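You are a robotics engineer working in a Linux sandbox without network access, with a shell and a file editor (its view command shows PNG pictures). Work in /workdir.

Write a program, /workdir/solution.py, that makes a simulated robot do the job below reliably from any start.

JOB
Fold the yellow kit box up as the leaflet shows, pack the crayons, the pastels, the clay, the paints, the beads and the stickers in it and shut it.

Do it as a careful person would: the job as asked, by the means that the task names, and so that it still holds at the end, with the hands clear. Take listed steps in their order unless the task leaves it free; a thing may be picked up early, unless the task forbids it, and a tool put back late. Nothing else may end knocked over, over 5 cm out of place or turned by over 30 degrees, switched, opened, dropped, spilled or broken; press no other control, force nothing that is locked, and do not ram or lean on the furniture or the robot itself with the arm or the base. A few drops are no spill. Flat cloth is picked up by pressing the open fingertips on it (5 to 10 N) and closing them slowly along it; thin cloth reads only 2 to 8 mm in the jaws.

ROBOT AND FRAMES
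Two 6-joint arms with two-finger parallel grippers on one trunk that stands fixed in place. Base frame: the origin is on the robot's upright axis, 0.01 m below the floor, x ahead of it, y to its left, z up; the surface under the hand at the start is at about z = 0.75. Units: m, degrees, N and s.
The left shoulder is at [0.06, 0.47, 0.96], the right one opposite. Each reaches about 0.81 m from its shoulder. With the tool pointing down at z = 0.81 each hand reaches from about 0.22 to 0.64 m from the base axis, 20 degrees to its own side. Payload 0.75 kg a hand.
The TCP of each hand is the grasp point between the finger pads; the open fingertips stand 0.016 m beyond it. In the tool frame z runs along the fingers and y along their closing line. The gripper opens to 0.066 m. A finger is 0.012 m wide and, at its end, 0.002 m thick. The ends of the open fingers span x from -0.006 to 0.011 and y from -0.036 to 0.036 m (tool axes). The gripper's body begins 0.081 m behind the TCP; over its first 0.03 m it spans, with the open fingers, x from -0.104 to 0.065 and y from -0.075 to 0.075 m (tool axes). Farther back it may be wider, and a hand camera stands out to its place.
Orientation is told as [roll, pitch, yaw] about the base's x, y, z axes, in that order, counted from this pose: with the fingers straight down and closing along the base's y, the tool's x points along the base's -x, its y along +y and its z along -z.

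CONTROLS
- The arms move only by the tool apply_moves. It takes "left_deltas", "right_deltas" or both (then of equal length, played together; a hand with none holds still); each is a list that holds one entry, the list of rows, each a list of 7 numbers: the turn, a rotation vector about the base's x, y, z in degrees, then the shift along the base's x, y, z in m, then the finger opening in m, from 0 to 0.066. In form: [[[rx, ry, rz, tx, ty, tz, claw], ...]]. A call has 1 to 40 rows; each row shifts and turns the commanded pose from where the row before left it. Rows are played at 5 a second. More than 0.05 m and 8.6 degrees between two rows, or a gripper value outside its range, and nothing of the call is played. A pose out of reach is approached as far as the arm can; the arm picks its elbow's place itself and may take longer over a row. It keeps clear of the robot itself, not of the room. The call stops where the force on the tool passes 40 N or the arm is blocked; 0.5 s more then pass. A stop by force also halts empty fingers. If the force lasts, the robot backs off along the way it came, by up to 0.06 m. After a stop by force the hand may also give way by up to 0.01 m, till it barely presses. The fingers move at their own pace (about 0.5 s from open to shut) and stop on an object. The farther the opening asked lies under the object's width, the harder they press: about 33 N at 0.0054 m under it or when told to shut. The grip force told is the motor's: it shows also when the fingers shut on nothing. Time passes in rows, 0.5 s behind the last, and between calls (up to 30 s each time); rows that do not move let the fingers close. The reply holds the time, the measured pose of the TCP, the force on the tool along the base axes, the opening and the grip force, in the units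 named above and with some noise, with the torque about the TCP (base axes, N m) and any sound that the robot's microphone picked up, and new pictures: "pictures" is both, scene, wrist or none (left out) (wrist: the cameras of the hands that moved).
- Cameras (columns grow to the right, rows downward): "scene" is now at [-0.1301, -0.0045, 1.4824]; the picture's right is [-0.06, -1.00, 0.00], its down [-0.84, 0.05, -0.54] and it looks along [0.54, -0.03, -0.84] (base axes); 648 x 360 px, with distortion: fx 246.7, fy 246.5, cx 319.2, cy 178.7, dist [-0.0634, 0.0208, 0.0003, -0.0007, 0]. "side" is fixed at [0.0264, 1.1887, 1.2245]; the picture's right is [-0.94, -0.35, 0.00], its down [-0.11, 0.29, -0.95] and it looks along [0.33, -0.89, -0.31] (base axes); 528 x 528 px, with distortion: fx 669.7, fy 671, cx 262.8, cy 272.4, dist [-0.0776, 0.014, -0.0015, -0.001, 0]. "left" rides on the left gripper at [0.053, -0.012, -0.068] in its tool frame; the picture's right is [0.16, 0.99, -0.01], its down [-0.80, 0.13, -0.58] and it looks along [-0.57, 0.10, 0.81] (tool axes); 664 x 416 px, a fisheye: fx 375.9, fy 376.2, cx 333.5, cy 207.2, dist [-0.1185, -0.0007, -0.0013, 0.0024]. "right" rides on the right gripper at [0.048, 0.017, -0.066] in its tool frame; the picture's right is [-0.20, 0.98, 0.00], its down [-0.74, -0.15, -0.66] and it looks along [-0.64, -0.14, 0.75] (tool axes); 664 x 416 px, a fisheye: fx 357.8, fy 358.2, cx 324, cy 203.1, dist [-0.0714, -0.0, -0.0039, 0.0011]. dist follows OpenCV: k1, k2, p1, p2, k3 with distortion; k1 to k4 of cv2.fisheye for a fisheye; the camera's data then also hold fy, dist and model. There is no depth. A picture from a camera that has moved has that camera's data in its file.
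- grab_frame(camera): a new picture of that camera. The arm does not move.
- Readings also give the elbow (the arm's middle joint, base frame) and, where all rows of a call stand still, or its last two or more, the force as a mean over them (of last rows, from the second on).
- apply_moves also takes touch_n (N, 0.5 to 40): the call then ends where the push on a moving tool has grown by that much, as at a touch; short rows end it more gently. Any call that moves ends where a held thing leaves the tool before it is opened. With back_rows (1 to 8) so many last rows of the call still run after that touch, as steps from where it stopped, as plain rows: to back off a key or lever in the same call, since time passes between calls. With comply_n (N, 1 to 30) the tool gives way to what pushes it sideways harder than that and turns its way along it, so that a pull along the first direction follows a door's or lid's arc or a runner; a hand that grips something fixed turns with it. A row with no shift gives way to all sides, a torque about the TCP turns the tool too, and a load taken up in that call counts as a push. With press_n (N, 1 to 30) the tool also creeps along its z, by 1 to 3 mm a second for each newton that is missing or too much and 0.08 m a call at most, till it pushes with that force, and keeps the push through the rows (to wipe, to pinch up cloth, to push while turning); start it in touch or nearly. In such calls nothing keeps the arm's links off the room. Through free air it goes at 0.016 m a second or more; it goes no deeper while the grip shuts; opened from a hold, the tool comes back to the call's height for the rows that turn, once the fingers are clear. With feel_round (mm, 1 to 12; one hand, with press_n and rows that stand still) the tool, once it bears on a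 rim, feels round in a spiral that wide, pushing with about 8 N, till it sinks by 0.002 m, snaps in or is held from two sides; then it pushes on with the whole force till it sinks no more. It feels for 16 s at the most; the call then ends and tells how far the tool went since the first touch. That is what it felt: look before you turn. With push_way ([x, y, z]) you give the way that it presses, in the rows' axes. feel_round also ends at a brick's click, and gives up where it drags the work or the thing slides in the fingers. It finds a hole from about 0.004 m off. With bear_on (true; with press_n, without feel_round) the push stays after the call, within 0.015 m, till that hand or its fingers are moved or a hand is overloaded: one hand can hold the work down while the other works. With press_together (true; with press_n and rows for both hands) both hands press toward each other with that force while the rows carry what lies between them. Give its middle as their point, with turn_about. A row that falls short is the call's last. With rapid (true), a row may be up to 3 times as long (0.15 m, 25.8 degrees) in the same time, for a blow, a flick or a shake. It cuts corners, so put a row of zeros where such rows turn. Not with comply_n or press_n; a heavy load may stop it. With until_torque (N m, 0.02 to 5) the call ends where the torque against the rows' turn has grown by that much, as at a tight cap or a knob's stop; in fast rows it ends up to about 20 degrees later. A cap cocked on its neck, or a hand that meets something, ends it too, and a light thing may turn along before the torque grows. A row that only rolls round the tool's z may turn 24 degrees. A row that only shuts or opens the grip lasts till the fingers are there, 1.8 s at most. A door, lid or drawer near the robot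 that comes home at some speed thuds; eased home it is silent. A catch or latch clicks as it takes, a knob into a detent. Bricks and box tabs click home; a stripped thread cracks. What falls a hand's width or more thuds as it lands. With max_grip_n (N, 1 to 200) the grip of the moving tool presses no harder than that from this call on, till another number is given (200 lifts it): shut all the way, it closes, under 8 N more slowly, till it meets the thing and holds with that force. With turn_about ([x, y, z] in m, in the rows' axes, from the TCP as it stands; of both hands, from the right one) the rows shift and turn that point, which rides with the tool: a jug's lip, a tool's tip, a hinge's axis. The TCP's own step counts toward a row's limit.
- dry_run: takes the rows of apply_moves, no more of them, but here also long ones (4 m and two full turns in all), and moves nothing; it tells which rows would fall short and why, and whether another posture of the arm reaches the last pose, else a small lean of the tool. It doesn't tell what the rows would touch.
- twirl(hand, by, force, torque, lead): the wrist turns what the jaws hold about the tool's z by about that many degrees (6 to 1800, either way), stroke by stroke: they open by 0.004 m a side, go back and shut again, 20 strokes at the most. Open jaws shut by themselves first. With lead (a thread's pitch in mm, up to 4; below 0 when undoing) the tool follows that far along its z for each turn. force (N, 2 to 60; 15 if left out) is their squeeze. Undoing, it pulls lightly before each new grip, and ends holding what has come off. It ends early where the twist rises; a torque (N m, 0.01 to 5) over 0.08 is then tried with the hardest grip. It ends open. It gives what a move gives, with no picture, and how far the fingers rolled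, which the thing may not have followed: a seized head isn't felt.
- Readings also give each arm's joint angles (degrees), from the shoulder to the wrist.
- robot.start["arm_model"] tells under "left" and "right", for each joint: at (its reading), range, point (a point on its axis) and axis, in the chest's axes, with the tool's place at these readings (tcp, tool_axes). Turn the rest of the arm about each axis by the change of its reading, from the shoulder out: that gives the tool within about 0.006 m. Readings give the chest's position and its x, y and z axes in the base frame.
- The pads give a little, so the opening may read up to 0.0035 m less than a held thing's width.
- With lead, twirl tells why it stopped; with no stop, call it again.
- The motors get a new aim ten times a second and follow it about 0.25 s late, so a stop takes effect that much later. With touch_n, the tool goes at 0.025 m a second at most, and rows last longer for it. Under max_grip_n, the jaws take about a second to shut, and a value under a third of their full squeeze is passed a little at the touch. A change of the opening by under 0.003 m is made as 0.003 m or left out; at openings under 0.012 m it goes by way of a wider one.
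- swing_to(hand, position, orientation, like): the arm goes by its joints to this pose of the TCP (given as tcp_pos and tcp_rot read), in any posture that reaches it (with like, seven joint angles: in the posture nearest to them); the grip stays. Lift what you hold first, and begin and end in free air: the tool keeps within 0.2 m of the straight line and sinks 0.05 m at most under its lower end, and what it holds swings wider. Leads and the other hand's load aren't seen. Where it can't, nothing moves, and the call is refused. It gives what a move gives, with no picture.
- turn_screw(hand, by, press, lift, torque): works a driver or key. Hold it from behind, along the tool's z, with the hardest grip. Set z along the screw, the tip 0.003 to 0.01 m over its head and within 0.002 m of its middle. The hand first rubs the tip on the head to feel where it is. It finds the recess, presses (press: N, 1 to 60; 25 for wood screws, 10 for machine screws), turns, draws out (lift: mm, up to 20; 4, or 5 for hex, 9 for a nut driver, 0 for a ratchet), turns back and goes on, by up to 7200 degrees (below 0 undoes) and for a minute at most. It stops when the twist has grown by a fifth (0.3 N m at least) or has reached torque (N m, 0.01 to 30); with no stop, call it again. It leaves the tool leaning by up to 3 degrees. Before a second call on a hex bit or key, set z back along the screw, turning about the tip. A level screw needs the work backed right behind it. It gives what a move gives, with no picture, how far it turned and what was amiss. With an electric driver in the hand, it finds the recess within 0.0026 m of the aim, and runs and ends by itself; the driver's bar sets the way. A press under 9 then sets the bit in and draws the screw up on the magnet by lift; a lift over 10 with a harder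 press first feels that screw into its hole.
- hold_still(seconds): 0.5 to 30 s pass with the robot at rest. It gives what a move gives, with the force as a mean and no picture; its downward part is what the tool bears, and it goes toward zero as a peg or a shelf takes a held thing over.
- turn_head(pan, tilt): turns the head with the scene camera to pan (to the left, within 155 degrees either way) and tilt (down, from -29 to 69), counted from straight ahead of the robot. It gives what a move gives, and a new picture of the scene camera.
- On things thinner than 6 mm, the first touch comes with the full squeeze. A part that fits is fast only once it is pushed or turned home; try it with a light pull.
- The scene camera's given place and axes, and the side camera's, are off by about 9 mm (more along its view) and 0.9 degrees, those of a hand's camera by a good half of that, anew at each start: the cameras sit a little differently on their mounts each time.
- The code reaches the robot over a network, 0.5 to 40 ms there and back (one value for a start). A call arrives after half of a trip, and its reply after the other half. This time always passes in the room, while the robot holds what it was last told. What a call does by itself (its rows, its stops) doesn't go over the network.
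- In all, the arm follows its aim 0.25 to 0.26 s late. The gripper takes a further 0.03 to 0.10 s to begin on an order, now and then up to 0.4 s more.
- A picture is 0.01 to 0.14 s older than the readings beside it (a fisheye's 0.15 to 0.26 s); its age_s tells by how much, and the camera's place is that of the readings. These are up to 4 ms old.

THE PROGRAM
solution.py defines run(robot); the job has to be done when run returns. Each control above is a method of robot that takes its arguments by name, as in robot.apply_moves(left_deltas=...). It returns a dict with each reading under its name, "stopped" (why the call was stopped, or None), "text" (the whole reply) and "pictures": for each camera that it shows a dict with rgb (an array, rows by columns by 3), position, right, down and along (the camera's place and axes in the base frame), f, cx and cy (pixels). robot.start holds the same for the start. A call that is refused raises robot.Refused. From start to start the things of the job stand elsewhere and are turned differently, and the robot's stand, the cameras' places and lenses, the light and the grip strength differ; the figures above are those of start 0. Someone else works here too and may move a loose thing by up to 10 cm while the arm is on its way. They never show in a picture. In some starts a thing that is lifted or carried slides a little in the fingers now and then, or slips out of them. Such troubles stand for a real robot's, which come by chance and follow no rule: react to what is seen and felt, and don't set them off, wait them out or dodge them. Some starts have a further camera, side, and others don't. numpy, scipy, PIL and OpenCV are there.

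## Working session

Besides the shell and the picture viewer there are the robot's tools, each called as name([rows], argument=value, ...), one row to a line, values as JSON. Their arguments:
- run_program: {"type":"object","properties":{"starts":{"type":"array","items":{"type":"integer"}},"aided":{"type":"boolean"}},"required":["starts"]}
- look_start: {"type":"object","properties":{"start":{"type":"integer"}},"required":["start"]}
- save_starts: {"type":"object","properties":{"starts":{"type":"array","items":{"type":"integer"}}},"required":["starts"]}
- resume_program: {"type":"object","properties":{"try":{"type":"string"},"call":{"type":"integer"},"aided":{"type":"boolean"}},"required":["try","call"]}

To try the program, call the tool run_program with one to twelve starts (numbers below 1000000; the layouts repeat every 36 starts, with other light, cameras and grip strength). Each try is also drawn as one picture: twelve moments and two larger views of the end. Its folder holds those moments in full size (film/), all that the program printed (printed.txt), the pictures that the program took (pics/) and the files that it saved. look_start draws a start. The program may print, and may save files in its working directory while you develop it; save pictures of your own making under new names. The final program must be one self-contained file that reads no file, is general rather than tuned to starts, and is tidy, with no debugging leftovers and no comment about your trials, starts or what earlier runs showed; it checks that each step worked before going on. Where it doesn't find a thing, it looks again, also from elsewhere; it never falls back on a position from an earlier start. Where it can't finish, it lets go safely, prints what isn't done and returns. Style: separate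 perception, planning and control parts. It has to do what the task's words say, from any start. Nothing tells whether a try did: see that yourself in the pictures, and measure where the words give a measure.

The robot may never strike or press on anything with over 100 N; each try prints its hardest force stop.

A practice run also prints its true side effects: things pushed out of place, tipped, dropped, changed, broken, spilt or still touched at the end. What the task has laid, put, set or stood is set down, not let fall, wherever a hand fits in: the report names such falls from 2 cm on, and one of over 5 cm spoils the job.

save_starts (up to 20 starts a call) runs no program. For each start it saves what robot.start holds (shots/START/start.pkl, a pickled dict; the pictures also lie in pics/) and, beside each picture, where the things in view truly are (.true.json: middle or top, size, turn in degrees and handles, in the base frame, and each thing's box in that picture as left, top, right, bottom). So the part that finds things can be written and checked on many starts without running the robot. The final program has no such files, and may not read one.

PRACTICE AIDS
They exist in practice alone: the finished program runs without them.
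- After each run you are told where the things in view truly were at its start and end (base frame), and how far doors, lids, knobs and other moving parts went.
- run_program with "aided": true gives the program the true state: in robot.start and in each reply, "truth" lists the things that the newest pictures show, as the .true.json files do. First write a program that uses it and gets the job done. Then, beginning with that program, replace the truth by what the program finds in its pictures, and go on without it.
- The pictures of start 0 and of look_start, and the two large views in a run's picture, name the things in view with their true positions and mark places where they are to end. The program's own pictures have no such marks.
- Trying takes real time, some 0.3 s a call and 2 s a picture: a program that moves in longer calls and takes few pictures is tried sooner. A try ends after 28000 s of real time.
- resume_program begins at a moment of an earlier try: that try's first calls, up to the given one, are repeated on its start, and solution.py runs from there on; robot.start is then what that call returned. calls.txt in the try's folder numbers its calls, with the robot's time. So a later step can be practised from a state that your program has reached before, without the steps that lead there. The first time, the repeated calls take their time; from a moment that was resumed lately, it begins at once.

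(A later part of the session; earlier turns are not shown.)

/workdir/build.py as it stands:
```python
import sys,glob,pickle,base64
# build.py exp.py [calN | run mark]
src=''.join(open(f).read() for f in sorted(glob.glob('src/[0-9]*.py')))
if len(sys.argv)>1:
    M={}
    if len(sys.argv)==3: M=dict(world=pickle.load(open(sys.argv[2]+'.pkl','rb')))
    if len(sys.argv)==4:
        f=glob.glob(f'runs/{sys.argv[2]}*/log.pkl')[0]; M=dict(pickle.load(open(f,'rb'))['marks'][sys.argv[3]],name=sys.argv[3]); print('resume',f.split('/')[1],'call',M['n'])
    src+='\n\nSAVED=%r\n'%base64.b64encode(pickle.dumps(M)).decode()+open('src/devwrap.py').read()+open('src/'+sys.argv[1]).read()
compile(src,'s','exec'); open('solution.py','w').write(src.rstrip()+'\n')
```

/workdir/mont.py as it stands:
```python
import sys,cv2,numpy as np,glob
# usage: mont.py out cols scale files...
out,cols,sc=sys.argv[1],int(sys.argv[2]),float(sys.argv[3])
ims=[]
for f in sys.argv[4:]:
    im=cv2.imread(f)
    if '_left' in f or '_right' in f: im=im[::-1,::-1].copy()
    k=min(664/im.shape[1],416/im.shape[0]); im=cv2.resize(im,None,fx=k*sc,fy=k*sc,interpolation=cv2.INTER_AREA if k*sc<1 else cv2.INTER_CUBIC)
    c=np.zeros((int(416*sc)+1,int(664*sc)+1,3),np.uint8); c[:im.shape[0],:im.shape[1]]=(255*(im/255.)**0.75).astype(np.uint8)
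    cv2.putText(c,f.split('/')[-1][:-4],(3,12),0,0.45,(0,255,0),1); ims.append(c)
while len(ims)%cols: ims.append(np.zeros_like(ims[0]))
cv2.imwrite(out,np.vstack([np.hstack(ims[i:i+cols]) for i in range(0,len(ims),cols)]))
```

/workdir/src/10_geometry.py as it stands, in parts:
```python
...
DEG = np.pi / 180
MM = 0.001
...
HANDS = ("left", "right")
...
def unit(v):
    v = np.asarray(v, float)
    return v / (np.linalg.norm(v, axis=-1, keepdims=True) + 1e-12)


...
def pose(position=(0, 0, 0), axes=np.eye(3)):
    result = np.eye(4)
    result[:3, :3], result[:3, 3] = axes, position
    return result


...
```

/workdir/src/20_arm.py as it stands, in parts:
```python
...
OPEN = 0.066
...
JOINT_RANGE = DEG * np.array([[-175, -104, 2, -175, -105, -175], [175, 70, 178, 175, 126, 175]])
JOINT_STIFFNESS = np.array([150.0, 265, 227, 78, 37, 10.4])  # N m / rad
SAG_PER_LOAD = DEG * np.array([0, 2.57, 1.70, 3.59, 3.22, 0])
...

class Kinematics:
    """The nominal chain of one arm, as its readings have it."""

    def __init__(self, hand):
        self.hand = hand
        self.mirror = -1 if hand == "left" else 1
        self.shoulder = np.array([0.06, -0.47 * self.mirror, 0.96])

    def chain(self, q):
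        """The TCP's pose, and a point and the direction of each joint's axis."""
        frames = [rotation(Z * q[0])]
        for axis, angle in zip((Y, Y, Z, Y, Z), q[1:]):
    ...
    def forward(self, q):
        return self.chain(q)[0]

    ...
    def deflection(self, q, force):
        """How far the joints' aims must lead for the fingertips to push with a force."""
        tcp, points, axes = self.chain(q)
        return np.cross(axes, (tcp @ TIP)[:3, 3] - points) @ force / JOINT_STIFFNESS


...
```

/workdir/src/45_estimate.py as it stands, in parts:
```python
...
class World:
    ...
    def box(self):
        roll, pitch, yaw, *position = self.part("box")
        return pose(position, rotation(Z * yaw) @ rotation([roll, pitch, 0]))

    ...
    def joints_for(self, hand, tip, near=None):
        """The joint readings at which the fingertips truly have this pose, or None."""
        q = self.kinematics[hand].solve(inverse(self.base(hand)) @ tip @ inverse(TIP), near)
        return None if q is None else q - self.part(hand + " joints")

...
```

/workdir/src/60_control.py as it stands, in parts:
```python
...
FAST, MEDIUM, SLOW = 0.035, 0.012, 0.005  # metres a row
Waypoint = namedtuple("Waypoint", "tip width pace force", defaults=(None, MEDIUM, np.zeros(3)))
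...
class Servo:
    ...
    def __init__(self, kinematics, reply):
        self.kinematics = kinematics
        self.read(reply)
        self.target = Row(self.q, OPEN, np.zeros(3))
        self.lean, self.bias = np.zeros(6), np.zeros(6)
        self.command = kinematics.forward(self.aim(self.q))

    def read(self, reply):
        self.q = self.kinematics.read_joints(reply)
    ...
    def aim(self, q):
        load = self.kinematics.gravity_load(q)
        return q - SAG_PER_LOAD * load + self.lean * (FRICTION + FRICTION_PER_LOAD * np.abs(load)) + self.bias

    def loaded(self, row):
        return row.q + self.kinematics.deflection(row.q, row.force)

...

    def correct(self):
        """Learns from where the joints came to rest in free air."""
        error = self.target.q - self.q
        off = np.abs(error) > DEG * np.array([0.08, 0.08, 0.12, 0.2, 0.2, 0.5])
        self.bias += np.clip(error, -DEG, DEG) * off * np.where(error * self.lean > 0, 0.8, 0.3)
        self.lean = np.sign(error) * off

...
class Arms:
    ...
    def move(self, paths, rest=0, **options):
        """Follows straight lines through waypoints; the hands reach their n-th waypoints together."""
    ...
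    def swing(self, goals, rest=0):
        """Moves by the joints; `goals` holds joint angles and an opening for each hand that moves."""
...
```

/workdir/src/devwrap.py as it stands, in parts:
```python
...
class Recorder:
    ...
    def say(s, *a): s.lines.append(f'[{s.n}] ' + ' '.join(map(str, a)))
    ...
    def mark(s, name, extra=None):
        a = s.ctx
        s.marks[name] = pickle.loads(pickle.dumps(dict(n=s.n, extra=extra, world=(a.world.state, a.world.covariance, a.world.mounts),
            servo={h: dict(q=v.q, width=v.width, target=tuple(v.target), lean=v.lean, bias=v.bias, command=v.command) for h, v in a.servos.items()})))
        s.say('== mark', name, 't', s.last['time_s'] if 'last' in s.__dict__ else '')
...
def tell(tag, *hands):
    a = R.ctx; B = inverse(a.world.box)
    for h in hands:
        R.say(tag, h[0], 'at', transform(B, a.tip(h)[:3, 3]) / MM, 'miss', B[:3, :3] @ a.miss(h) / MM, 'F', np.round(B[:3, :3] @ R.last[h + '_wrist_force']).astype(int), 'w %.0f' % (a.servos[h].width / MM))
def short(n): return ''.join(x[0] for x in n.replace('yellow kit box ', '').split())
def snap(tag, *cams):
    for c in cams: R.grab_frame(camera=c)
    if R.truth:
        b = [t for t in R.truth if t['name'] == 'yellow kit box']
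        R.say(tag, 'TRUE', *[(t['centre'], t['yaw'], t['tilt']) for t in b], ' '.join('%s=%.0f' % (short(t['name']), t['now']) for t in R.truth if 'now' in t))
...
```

```bash
cd /workdir; cat runs/006*/say.txt; python3 mont.py v/m.png 3 0.75 $(ls runs/006*/pics/*.png | grep -v /000)
```

```text
[0] [-66.   27.5 110.8  65.   35.4 160. ]
[0] [ 37.7  45.9  68.   24.4  57.5 -68.9]
[1] over l at [159.1 -40.5  58.6] miss [-0.9 -0.5 -1.4] F [-1  1  2] w 0
[1] over r at [19.6 68.4 58.3] miss [-0.4 -1.6 -1.7] F [9 9 2] w 66
[2] near l at [157.5 -39.8   7.2] miss [ 1.5  0.2 -2.8] F [ 4 -5  4] w 0
[2] near r at [21.1 70.4  9.7] miss [ 1.1  0.4 -3.3] F [3 4 3] w 66
[6] settled l at [155.2 -39.7   9. ] miss [-0.8  0.3 -1. ] F [-1  2 -5] w 0
[6] settled r at [20.9 69.7 12.2] miss [ 0.9 -0.3 -0.8] F [ 3  2 -3] w 66
[7] down l at [155.2 -40.1  -1.5] miss [-0.8 -0.1 -1.5] F [ 1 -4  8] w 0
[7] down r at [20.2 68.4  6.2] miss [ 0.2 -1.6  3.2] F [-3 -5 22] w 66
[9] down TRUE ([0.501, 0.003, 0.751], 168.0, 0) bw=0 rs=0 rfe=-0 rbe=0 lbe=0 l=-0 ls=0 fw=-0
[9] == mark down t 14.9
[10] push l at [153.8 -38.7  -1.3] miss [ 3.8  1.3 -1.3] F [ 12 -10  12] w 0
[11] push l at [151.5 -36.6  -1.4] miss [ 5.5  3.4 -1.4] F [12 -9 13] w 0
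[12] push l at [148.9 -34.7  -1.4] miss [ 6.9  5.3 -1.4] F [13 -9 13] w 0
[13] push l at [146.6 -29.4  -1.4] miss [ 8.6 10.6 -1.4] F [10 -3  9] w 0
[14] push l at [146.3 -26.7  -1.6] miss [12.3 13.3 -1.6] F [12 -5 10] w 0
[15] pushed TRUE ([0.502, 0.003, 0.751], 168.0, 0) rs=0 bw=0 rfe=0 rbe=0 lbe=0 l=-0 ls=0 fw=-0
[16] lift l at [146.1 -27.3  -1.4] miss [12.9 12.7 -4.4] F [ 6  2 -6] w 0
[17] lift l at [146.1 -28.6  -1.1] miss [13.6 11.4 -7.1] F [ 6  1 -7] w 0
[18] lift l at [130.7 -41.7   6.1] miss [-0.8 -1.7 -3.9] F [-1 -1 -6] w 0
[19] lift l at [129.8 -41.   11.7] miss [-0.5 -1.  -3.3] F [-2  0 -7] w 0
[20] lift l at [129.2 -39.8  16.8] miss [ 0.2  0.2 -3.2] F [ 0  0 -7] w 0
[23] lifted TRUE ([0.502, 0.003, 0.751], 168.0, 0) bw=0 rs=0 rfe=0 rbe=0 lbe=0 l=-0 ls=0 fw=-0
[24] arc l at [133.6 -44.3  24.3] miss [-3.9 -4.3 -4.3] F [-5  7 -8] w 0
[25] arc l at [131.4 -43.6  28.6] miss [-0.5 -3.6 -6.8] F [ 0  1 -6] w 0
[26] arc l at [125.7 -43.3  32.4] miss [ 0.5 -3.3 -8.5] F [-1  1 -7] w 0
[29] arc TRUE ([0.502, 0.003, 0.751], 168.0, 0) bw=0 rs=0 rfe=0 rbe=0 lbe=0 l=-0 ls=0 fw=-0
[30] off l at [164.4 -40.5  41.3] miss [-0.6 -0.5 -3.7] F [-4  8 -6] w 0
[30] off r at [19.6 69.   6. ] miss [-0.4 -1.   3. ] F [-2 -3 25] w 66
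[32] off TRUE ([0.502, 0.003, 0.751], 168.0, 0) bw=0 rs=0 rfe=0 rbe=0 lbe=0 l=-0 ls=0 rlw=0
[34] later TRUE ([0.502, 0.003, 0.751], 168.0, 0) bw=0 rs=0 rfe=0 rbe=0 lbe=0 l=-0 ls=0 rlw=0
```

View /workdir/v/m.png

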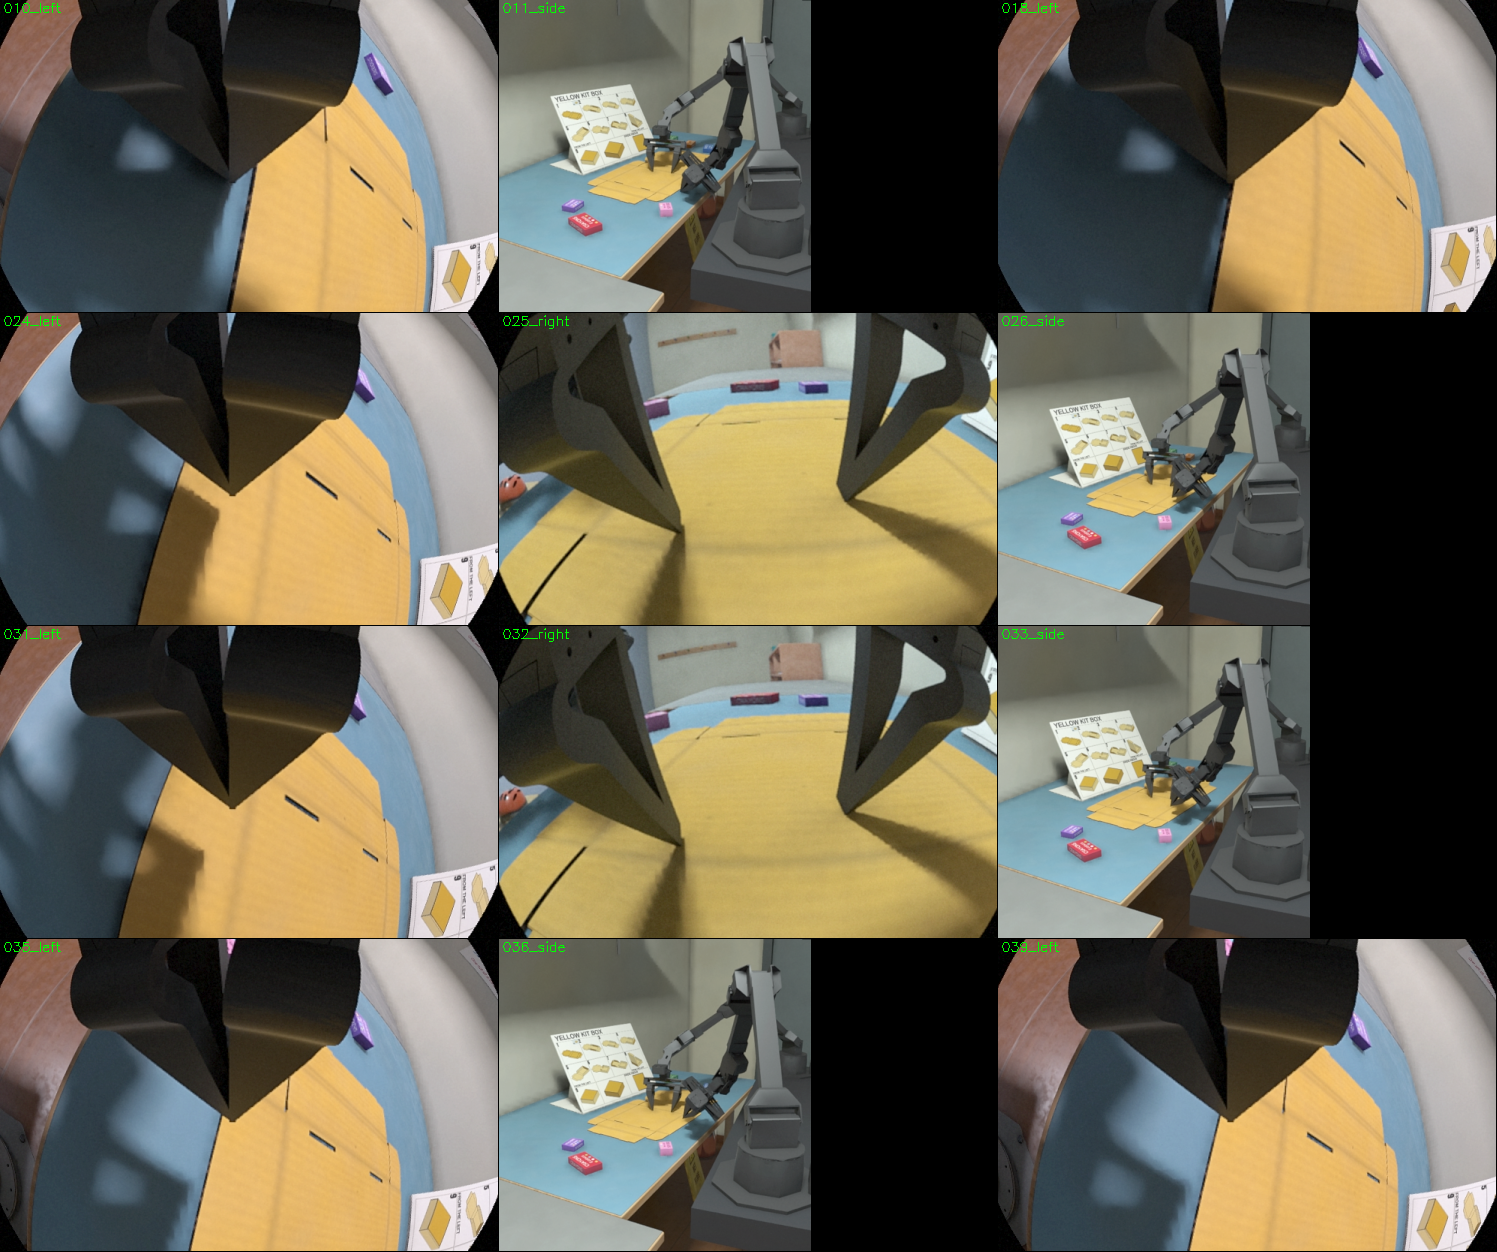

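```bash
cd /workdir; sed -i 's/np.array(\[150.0, 265/np.array([43.0, 265/' src/20_arm.py; python3 - <<'E'
s=open('src/60_control.py').read()
s=s.replace("""        self.command = kinematics.forward(self.aim(self.q))

    def read""","""        self.command = kinematics.forward(self.aim(self.q) + START_LEAD)

    def read""")
open('src/60_control.py','w').write(s)
s=open('src/20_arm.py').read()
s=s.replace("\n\n\nclass Kinematics","\nSTART_LEAD = DEG * np.array([0, 0.22, 0.05, 0, 0, 0])\n\n\nclass Kinematics")
open('src/20_arm.py','w').write(s)
E
cat > src/e4.py <<'E'
def tool(w, p, pointing, closing, off=0):
    z = unit(pointing); y = unit(np.array(closing) - z * (z @ closing))
    return w.box @ pose(np.array(p) * MM - y * off, np.stack([np.cross(y, z), y, z], 1))
def lean(d, a): return -Z * np.cos(a * DEG) - unit(d) * np.sin(a * DEG)
def experiment(a, w):
    Rb = w.box[:3, :3]
    H = lambda z: tool(w, (-10, 70, z), lean((-.3, 1, 0), 25), (1, 0.3, 0))
    L = lambda x, z, t=25: tool(w, (x, -50, z), lean(X, t), X, 0.033)
    a.swing({'left': (w.joints_for('left', L(160, 60)), OPEN), 'right': (w.joints_for('right', H(60)), OPEN)}); tell('over', *HANDS)
    a.move({'left': [Waypoint(L(152, 8))], 'right': [Waypoint(H(13))]}); tell('near', *HANDS)
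    a.move({'left': [Waypoint(L(152, 0), pace=SLOW), Waypoint(L(152, 0), force=-1 * Z)], 'right': [Waypoint(H(5), pace=SLOW), Waypoint(H(5), force=-18 * Z)]}, rest=1); tell('down', *HANDS)
    snap('down', 'left'); R.mark('down')
    for f in (2, 5):
        a.move({'left': [Waypoint(L(146.5, 0), pace=SLOW, force=Rb @ [-f, 0, 0])]}, rest=1); tell('push', 'left')
    snap('pushed', 'left')
    for th in (3, 6, 10, 15, 20, 25):
        r = np.array([np.cos(th * DEG), 0, np.sin(th * DEG)])
        a.move({'left': [Waypoint(L(96.5 + 50 * r[0], 50 * r[2]), pace=.002, force=-5 * Rb @ r)]}); tell('arc', 'left')
        if th in (6, 25): snap('arc', 'left')
    for th in (35, 45, 55):
        r = np.array([np.cos(th * DEG), 0, np.sin(th * DEG)])
        a.move({'left': [Waypoint(L(96.5 + 50 * r[0], 50 * r[2]), pace=SLOW, force=-5 * Rb @ r)]}); tell('arc', 'left')
    snap('arc', 'left', 'side')
    a.move({'left': [Waypoint(L(165, 65))]}); tell('off', *HANDS)
    snap('off', 'left')
    R.hold_still(seconds=5); snap('later', 'side')
E
python3 build.py e4.py cal0; cat > last.sh <<'E'
# last.sh [cols scale]: say.txt + montage of the newest run
d=$(ls -d runs/* | tail -1); echo $d; cat $d/say.txt; python3 mont.py v/m.png ${1:-3} ${2:-0.7} $(ls $d/pics/*.png | grep -v /000_ | tail -${3:-12})
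E
```

```text
(no output)
```

run_program(starts=[0], aided=true)

```text
start 0: the program ran to its end; ended at 24 s after 24 calls; force stops 0; side effects: kit box is still touched; picture: runs/007_start0/film.png
truly, at the start (base frame, m): yellow kit box middle [0.501, 0.004, 0.751], turned 168.0 degrees; crayons middle [0.517, 0.389, 0.759], turned -29.0 degrees; yellow kit box inside top [0.501, 0.002, 0.753], turned 168.0 degrees; pastels middle [0.38, -0.4, 0.759], turned -83.0 degrees; clay middle [0.572, -0.48, 0.761], turned 84.0 degrees; paints middle [0.473, -0.439, 0.758], turned 89.0 degrees; beads middle [0.35, 0.239, 0.761], turned 116.0 degrees; stickers middle [0.608, 0.299, 0.758], turned -93.0 degrees; yellow kit box right front ear middle [0.407, 0.144, 0.751], turned to -0.0 degrees (shut 90.0, open 0.0); yellow kit box right side middle [0.382, 0.029, 0.751], turned to 0.0 degrees (shut 90.0, open 0.0); yellow kit box right lid wing middle [0.344, -0.199, 0.751], turned to 0.0 degrees (shut 90.0, open 0.0); yellow kit box right back ear middle [0.358, -0.085, 0.751], turned to 0.0 degrees (shut 90.0, open 0.0); yellow kit box lid middle [0.453, -0.22, 0.751], turned to 0.0 degrees (shut 90.0, open 0.0); yellow kit box back wall middle [0.477, -0.111, 0.751], turned to -0.0 degrees (shut 90.0, open 0.0); yellow kit box front wall middle [0.526, 0.118, 0.751], turned to -0.0 degrees (shut 90.0, open 0.0); yellow kit box wall top middle [0.532, 0.145, 0.751], turned to -0.0 degrees (shut 90.0, open 0.0)
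truly, at the end (base frame, m): yellow kit box middle [0.503, 0.003, 0.751], turned 167.0 degrees; crayons middle [0.517, 0.389, 0.759], turned -29.0 degrees; yellow kit box inside top [0.503, 0.002, 0.753], turned 167.0 degrees; pastels middle [0.38, -0.4, 0.759], turned -83.0 degrees; clay middle [0.572, -0.48, 0.761], turned 84.0 degrees; paints middle [0.473, -0.439, 0.758], turned 89.0 degrees; beads middle [0.35, 0.239, 0.761], turned 116.0 degrees; stickers middle [0.608, 0.299, 0.758], turned -93.0 degrees; yellow kit box back wall middle [0.478, -0.111, 0.751], turned to 0.0 degrees (shut 90.0, open 0.0); yellow kit box right side middle [0.384, 0.03, 0.752], turned to 0.9 degrees (shut 90.0, open 0.0); yellow kit box right front ear middle [0.41, 0.144, 0.752], turned to 0.0 degrees (shut 90.0, open 0.0); yellow kit box left back ear middle [0.596, -0.137, 0.751], turned to 0.0 degrees (shut 90.0, open 0.0); yellow kit box left side middle [0.622, -0.023, 0.751], turned to 0.0 degrees (shut 90.0, open 0.0); yellow kit box right back ear middle [0.359, -0.084, 0.752], turned to 0.0 degrees (shut 90.0, open 0.0); yellow kit box lid middle [0.454, -0.22, 0.751], turned to -0.0 degrees (shut 90.0, open 0.0); yellow kit box front wall middle [0.528, 0.117, 0.751], turned to 0.0 degrees (shut 90.0, open 0.0)
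truly, parts that move: yellow kit box right front ear turns from 90 (shut) to 0 (open) degrees: -0 at the start, -0 to -0 on the way, 0 at the end; yellow kit box right side turns from 90 (shut) to 0 (open) degrees: 0 at the start, 0 to 1.8 on the way, 0.9 at the end; yellow kit box right lid wing turns from 90 (shut) to 0 (open) degrees: 0 at the start, 0 to 0 on the way, 0 at the end; yellow kit box right back ear turns from 90 (shut) to 0 (open) degrees: 0 at the start, 0 to 0 on the way, 0 at the end; yellow kit box lid turns from 90 (shut) to 0 (open) degrees: 0 at the start, 0 to 0 on the way, -0 at the end; yellow kit box back wall turns from 90 (shut) to 0 (open) degrees: -0 at the start, -0 to -0 on the way, 0 at the end; yellow kit box front wall turns from 90 (shut) to 0 (open) degrees: -0 at the start, -0 to -0 on the way, 0 at the end; yellow kit box wall top turns from 90 (shut) to 0 (open) degrees: -0 at the start, -0 to -0 on the way, -0 at the end
```

```bash
cd /workdir; sh last.sh
```

```text
runs/007_start0
[1] over l at [129.7 -49.9  74.5] miss [-0.4  0.1  0.6] F [-1  1  3] w 66
[1] over r at [-9.9 69.5 59.6] miss [ 0.1 -0.5 -0.4] F [10 10  2] w 66
[2] near l at [123.4 -49.4  21.6] miss [ 1.3  0.6 -0.3] F [ 5 -5  3] w 66
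[2] near r at [-10.4  71.2  13.8] miss [-0.4  1.2  0.8] F [ 0 -1  4] w 66
[3] down l at [122.7 -50.7  12.7] miss [ 0.6 -0.7 -1.3] F [ 4 -5  4] w 66
[3] down r at [-9.5 71.5  6.3] miss [0.5 1.5 1.3] F [-5 -5 23] w 66
[4] down TRUE ([0.502, 0.004, 0.751], 168.0, 0) bw=0 rs=0 rfe=0 lbe=0 ls=0 rbe=0 fw=0 l=-0
[4] == mark down t 6.3
[5] push l at [115.4 -51.9  12.9] miss [-1.2 -1.9 -1.1] F [11 -7  5] w 66
[6] push l at [114.  -52.2  13.1] miss [-2.6 -2.2 -0.8] F [ 5  3 -6] w 66
[7] pushed TRUE ([0.503, 0.003, 0.751], 168.0, 0) bw=0 rs=0 rfe=0 lbe=0 ls=0 rbe=0 fw=0 l=-0
[8] arc l at [113.8 -52.7  13.3] miss [-2.7 -2.7 -3.3] F [ 3  3 -7] w 66
[9] arc l at [113.9 -53.   14.5] miss [-2.5 -3.  -4.7] F [ 2  3 -8] w 66
[10] arc TRUE ([0.503, 0.003, 0.751], 167.0, 0) bw=0 rs=2 rfe=0 lbe=0 ls=0 rbe=0 fw=0 l=-0
[11] arc l at [101.6 -63.7  22.8] miss [-14.2 -13.7   0.2] F [-2  0 -7] w 66
[12] arc l at [101.3 -63.5  26.5] miss [-13.6 -13.5  -0.4] F [-1  1 -6] w 66
[13] arc l at [101.  -63.5  29.7] miss [-12.6 -13.5  -1.4] F [-1  0 -7] w 66
[14] arc l at [ 99.9 -63.1  33.8] miss [-12.  -13.1  -1.3] F [-1  0 -7] w 66
[15] arc TRUE ([0.503, 0.003, 0.751], 167.0, 0) bw=0 rfe=0 rs=1 lbe=0 fw=0 ls=0 rbe=0 wt=0
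[16] arc l at [ 99.  -61.6  39.1] miss [ -8.6 -11.6  -3.6] F [ 0  1 -7] w 66
[17] arc l at [ 94.4 -61.   46.1] miss [ -7.5 -11.   -3.2] F [-1  0 -5] w 66
[18] arc l at [ 90.2 -59.5  50.9] miss [-5.1 -9.5 -4. ] F [ 7 -7  1] w 66
[20] arc TRUE ([0.503, 0.003, 0.751], 167.0, 0) bw=0 rfe=0 rs=1 lbe=0 fw=0 ls=0 rbe=0 wt=-0
[21] off l at [134.  -49.3  78.4] miss [-1.1  0.7 -0.5] F [-7  7 -5] w 66
[21] off r at [-10.1  72.2   6.3] miss [-0.1  2.2  1.3] F [ 1  1 25] w 66
[22] off TRUE ([0.503, 0.003, 0.751], 167.0, 0) bw=0 rs=1 rfe=0 lbe=0 ls=0 rbe=0 l=-0 fw=0
[24] later TRUE ([0.503, 0.003, 0.751], 167.0, 0) bw=0 rs=1 rfe=0 lbe=0 ls=0 rbe=0 l=-0 fw=0
```

```bash
cd /workdir; python3 - <<'E'
s=open('src/60_control.py').read()
s=s.replace('''    def correct(self):''','''    def push(self):
        """The force with which the fingertips push, from how far the joints lag behind their aims."""
        compliance = np.stack([self.kinematics.deflection(self.q, axis) for axis in (X, Y, Z)], 1)
        return np.linalg.lstsq(compliance, self.loaded(self.target) - self.q, rcond=None)[0]

    def correct(self):''')
open('src/60_control.py','w').write(s)
s=open('src/devwrap.py').read()
s=s.replace("'F', np.round","'push', B[:3, :3] @ a.servos[h].push(), 'F', np.round")
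open('src/devwrap.py','w').write(s)
E
cat > src/e4.py <<'E'
def tool(w, p, pointing, closing, off=0):
    z = unit(pointing); y = unit(np.array(closing) - z * (z @ closing))
    return w.box @ pose(np.array(p) * MM - y * off, np.stack([np.cross(y, z), y, z], 1))
def lean(d, a): return -Z * np.cos(a * DEG) - unit(d) * np.sin(a * DEG)
def experiment(a, w):
    Rb = w.box[:3, :3]
    H = lambda z: tool(w, (-50, 40, z), lean((-.5, 1, 0), 30), (1, 0.5, 0))
    L = lambda x, z, t=6: tool(w, (x, -60, z), lean(X, t), X, 0.033)
    a.swing({'left': (w.joints_for('left', L(160, 60)), OPEN), 'right': (w.joints_for('right', H(60)), OPEN)})
    a.move({'left': [Waypoint(L(152, 8))], 'right': [Waypoint(H(13))]})
    a.move({'right': [Waypoint(H(5), pace=SLOW), Waypoint(H(5), force=-22 * Z)]}, rest=1); tell('down', 'right')
    for t, f, pace in ((6, 5, .003), (6, 9, .003), (45, 5, .003), (15, 9, .006)):
        R.say('trial', t, f)
        a.move({'left': [Waypoint(L(154, 12, t)), Waypoint(L(151, 0, t), pace=SLOW), Waypoint(L(146.5, 0, t), pace=SLOW, force=Rb @ [-2, 0, -1]), Waypoint(L(146.5, 0, t), force=Rb @ [-f, 0, -1])]}, rest=1); tell('push', 'left')
        for th in (6, 15, 30):
            r = np.array([np.cos(th * DEG), 0, np.sin(th * DEG)])
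            a.move({'left': [Waypoint(L(96.5 + 50 * r[0], 50 * r[2], t), pace=pace, force=-f * Rb @ r)]}); tell('arc', 'left')
        snap('arc', 'left')
        if [x['now'] for x in R.truth if x['name'].endswith('right side')][0] > 15: break
        a.move({'left': [Waypoint(L(160, 30, t))]})
    R.mark('up')
    a.move({'left': [Waypoint(L(160, 40, t))]}); snap('off', 'left', 'side')
E
python3 build.py e4.py cal0
```

```text
(no output)
```

run_program(starts=[0], aided=true)

```text
start 0: the program ran to its end; ended at 0 s after 0 calls; force stops 0; side effects: none; picture: runs/008_start0/film.png
truly, at the start (base frame, m): yellow kit box middle [0.501, 0.004, 0.751], turned 168.0 degrees; crayons middle [0.517, 0.389, 0.759], turned -29.0 degrees; yellow kit box inside top [0.501, 0.002, 0.753], turned 168.0 degrees; pastels middle [0.38, -0.4, 0.759], turned -83.0 degrees; clay middle [0.572, -0.48, 0.761], turned 84.0 degrees; paints middle [0.473, -0.439, 0.758], turned 89.0 degrees; beads middle [0.35, 0.239, 0.761], turned 116.0 degrees; stickers middle [0.608, 0.299, 0.758], turned -93.0 degrees; yellow kit box right front ear middle [0.407, 0.144, 0.751], turned to -0.0 degrees (shut 90.0, open 0.0); yellow kit box right side middle [0.382, 0.029, 0.751], turned to 0.0 degrees (shut 90.0, open 0.0); yellow kit box right lid wing middle [0.344, -0.199, 0.751], turned to 0.0 degrees (shut 90.0, open 0.0); yellow kit box right back ear middle [0.358, -0.085, 0.751], turned to 0.0 degrees (shut 90.0, open 0.0); yellow kit box lid middle [0.453, -0.22, 0.751], turned to 0.0 degrees (shut 90.0, open 0.0); yellow kit box back wall middle [0.477, -0.111, 0.751], turned to -0.0 degrees (shut 90.0, open 0.0); yellow kit box front wall middle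 [0.526, 0.118, 0.751], turned to -0.0 degrees (shut 90.0, open 0.0); yellow kit box wall top middle [0.532, 0.145, 0.751], turned to -0.0 degrees (shut 90.0, open 0.0)
truly, at the end (base frame, m): yellow kit box middle [0.501, 0.004, 0.751], turned 168.0 degrees; crayons middle [0.517, 0.389, 0.759], turned -29.0 degrees; yellow kit box inside top [0.501, 0.002, 0.753], turned 168.0 degrees; pastels middle [0.38, -0.4, 0.759], turned -83.0 degrees; clay middle [0.572, -0.48, 0.761], turned 84.0 degrees; paints middle [0.473, -0.439, 0.758], turned 89.0 degrees; beads middle [0.35, 0.239, 0.761], turned 116.0 degrees; stickers middle [0.608, 0.299, 0.758], turned -93.0 degrees; yellow kit box right front ear middle [0.407, 0.144, 0.751], turned to -0.0 degrees (shut 90.0, open 0.0); yellow kit box right side middle [0.382, 0.029, 0.751], turned to 0.0 degrees (shut 90.0, open 0.0); yellow kit box right lid wing middle [0.344, -0.199, 0.751], turned to 0.0 degrees (shut 90.0, open 0.0); yellow kit box right back ear middle [0.358, -0.085, 0.751], turned to 0.0 degrees (shut 90.0, open 0.0); yellow kit box lid middle [0.453, -0.22, 0.751], turned to 0.0 degrees (shut 90.0, open 0.0); yellow kit box back wall middle [0.477, -0.111, 0.751], turned to -0.0 degrees (shut 90.0, open 0.0); yellow kit box front wall middle [0.526, 0.118, 0.751], turned to -0.0 degrees (shut 90.0, open 0.0); yellow kit box wall top middle [0.532, 0.145, 0.751], turned to -0.0 degrees (shut 90.0, open 0.0)
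truly, parts that move: yellow kit box right front ear turns from 90 (shut) to 0 (open) degrees: -0 at the start, -0 to -0 on the way, -0 at the end; yellow kit box right side turns from 90 (shut) to 0 (open) degrees: 0 at the start, 0 to 0 on the way, 0 at the end; yellow kit box right lid wing turns from 90 (shut) to 0 (open) degrees: 0 at the start, 0 to 0 on the way, 0 at the end; yellow kit box right back ear turns from 90 (shut) to 0 (open) degrees: 0 at the start, 0 to 0 on the way, 0 at the end; yellow kit box lid turns from 90 (shut) to 0 (open) degrees: 0 at the start, 0 to 0 on the way, 0 at the end; yellow kit box back wall turns from 90 (shut) to 0 (open) degrees: -0 at the start, -0 to -0 on the way, -0 at the end; yellow kit box front wall turns from 90 (shut) to 0 (open) degrees: -0 at the start, -0 to -0 on the way, -0 at the end; yellow kit box wall top turns from 90 (shut) to 0 (open) degrees: -0 at the start, -0 to -0 on the way, -0 at the end
```

```bash
cd /workdir; sh last.sh
```

```text
runs/008_start0
[0] eback (most recent call last):
  File "solution.py", line 742, in run
    try: experiment(a, a.world)
         ~~~~~~~~~~^^^^^^^^^^^^
  File "solution.py", line 753, in experiment
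    a.swing({'left': (w.joints_for('left', L(160, 60)), OPEN), 'right': (w.joints_for('right', H(60)), OPEN)})
    ~~~~~~~^^^^^^^^^^^^^^^^^^^^^^^^^^^^^^^^^^^^^^^^^^^^^^^^^^^^^^^^^^^^^^^^^^^^^^^^^^^^^^^^^^^^^^^^^^^^^^^^^^^
  File "solution.py", line 668, in swing
    tips = [self.world.tip(hand, between) for between in np.linspace(starts[hand], q, 9)]
                                                         ~~~~~~~~~~~^^^^^^^^^^^^^^^^^^^^
    delta = np.subtract(stop, start, dtype=type(dt))
TypeError: unsupported operand type(s) for -: 'NoneType' and 'float'
Traceback (most recent call last):
  File "/workdir/mont.py", line 12, in <module>
    cv2.imwrite(out,np.vstack([np.hstack(ims[i:i+cols]) for i in range(0,len(ims),cols)]))
                    ~~~~~~~~~^^^^^^^^^^^^^^^^^^^^^^^^^^^^^^^^^^^^^^^^^^^^^^^^^^^^^^^^^^^^
ValueError: need at least one array to concatenate
```

```bash
cd /workdir && ls -la . src && wc -l src/*
```

```text
.:
total 1420
drwxr-xr-x  8 agent agent    4096 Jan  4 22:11 .
drwxr-xr-x 22 root  root     4096 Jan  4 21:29 ..
-rw-r--r--  1 agent agent     655 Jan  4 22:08 build.py
-rw-r--r--  1 agent agent   31775 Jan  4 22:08 cal0.pkl
-rw-r--r--  1 agent agent   31775 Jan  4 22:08 cal1.pkl
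-rw-r--r--  1 agent agent    2659 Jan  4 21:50 dev.py
-rw-r--r--  1 agent agent    3519 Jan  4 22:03 fing.py
-rw-r--r--  1 agent agent    2578 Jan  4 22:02 fitkin.py
-rw-r--r--  1 agent agent    1750 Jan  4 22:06 fitkin2.py
-rw-r--r--  1 agent agent    1814 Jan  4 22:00 fitservo.py
-rw-r--r--  1 agent agent    4268 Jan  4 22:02 flat.py
-rw-r--r--  1 agent agent    1121 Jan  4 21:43 geo0.py
-rw-r--r--  1 agent agent 1211582 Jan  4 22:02 kin.pkl
-rw-r--r--  1 agent agent     209 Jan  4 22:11 last.sh
-rw-r--r--  1 agent agent     564 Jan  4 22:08 lib.py
-rw-r--r--  1 agent agent     739 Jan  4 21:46 mont.py
drwxr-xr-x  2 agent agent    4096 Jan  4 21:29 pics
-rw-r--r--  1 agent agent    1230 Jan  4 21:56 plot.py
drwxr-xr-x  9 agent agent    4096 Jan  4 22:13 runs
drwxr-xr-x 42 agent agent    4096 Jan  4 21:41 shots
-rw-r--r--  1 agent agent   81123 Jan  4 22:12 solution.py
drwxr-xr-x  2 agent agent    4096 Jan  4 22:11 src
drwxr-xr-x  3 agent agent    4096 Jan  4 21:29 start0
-rw-r--r--  1 agent agent    1099 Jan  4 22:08 t1.py
drwxr-xr-x  2 agent agent    4096 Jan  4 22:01 v

src:
total 84
drwxr-xr-x 2 agent agent 4096 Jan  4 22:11 .
drwxr-xr-x 8 agent agent 4096 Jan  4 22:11 ..
-rw-r--r-- 1 agent agent 1872 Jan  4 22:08 10_geometry.py
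-rw-r--r-- 1 agent agent 4648 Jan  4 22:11 20_arm.py
-rw-r--r-- 1 agent agent 4241 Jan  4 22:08 30_box.py
-rw-r--r-- 1 agent agent 5998 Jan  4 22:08 40_vision.py
-rw-r--r-- 1 agent agent 9613 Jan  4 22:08 45_estimate.py
-rw-r--r-- 1 agent agent 7289 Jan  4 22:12 60_control.py
-rw-r--r-- 1 agent agent 2177 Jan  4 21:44 base0.py
-rw-r--r-- 1 agent agent 3479 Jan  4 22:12 devwrap.py
-rw-r--r-- 1 agent agent 1630 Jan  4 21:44 e1.py
-rw-r--r-- 1 agent agent 2346 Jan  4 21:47 e2.py
-rw-r--r-- 1 agent agent  944 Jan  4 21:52 e3.py
-rw-r--r-- 1 agent agent 1588 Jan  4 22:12 e4.py
-rw-r--r-- 1 agent agent 1886 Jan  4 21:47 kin0.py
   72 src/10_geometry.py
   92 src/20_arm.py
   79 src/30_box.py
  114 src/40_vision.py
  185 src/45_estimate.py
  142 src/60_control.py
   38 src/base0.py
   57 src/devwrap.py
   30 src/e1.py
   41 src/e2.py
   18 src/e3.py
   22 src/e4.py
   27 src/kin0.py
  917 total
```

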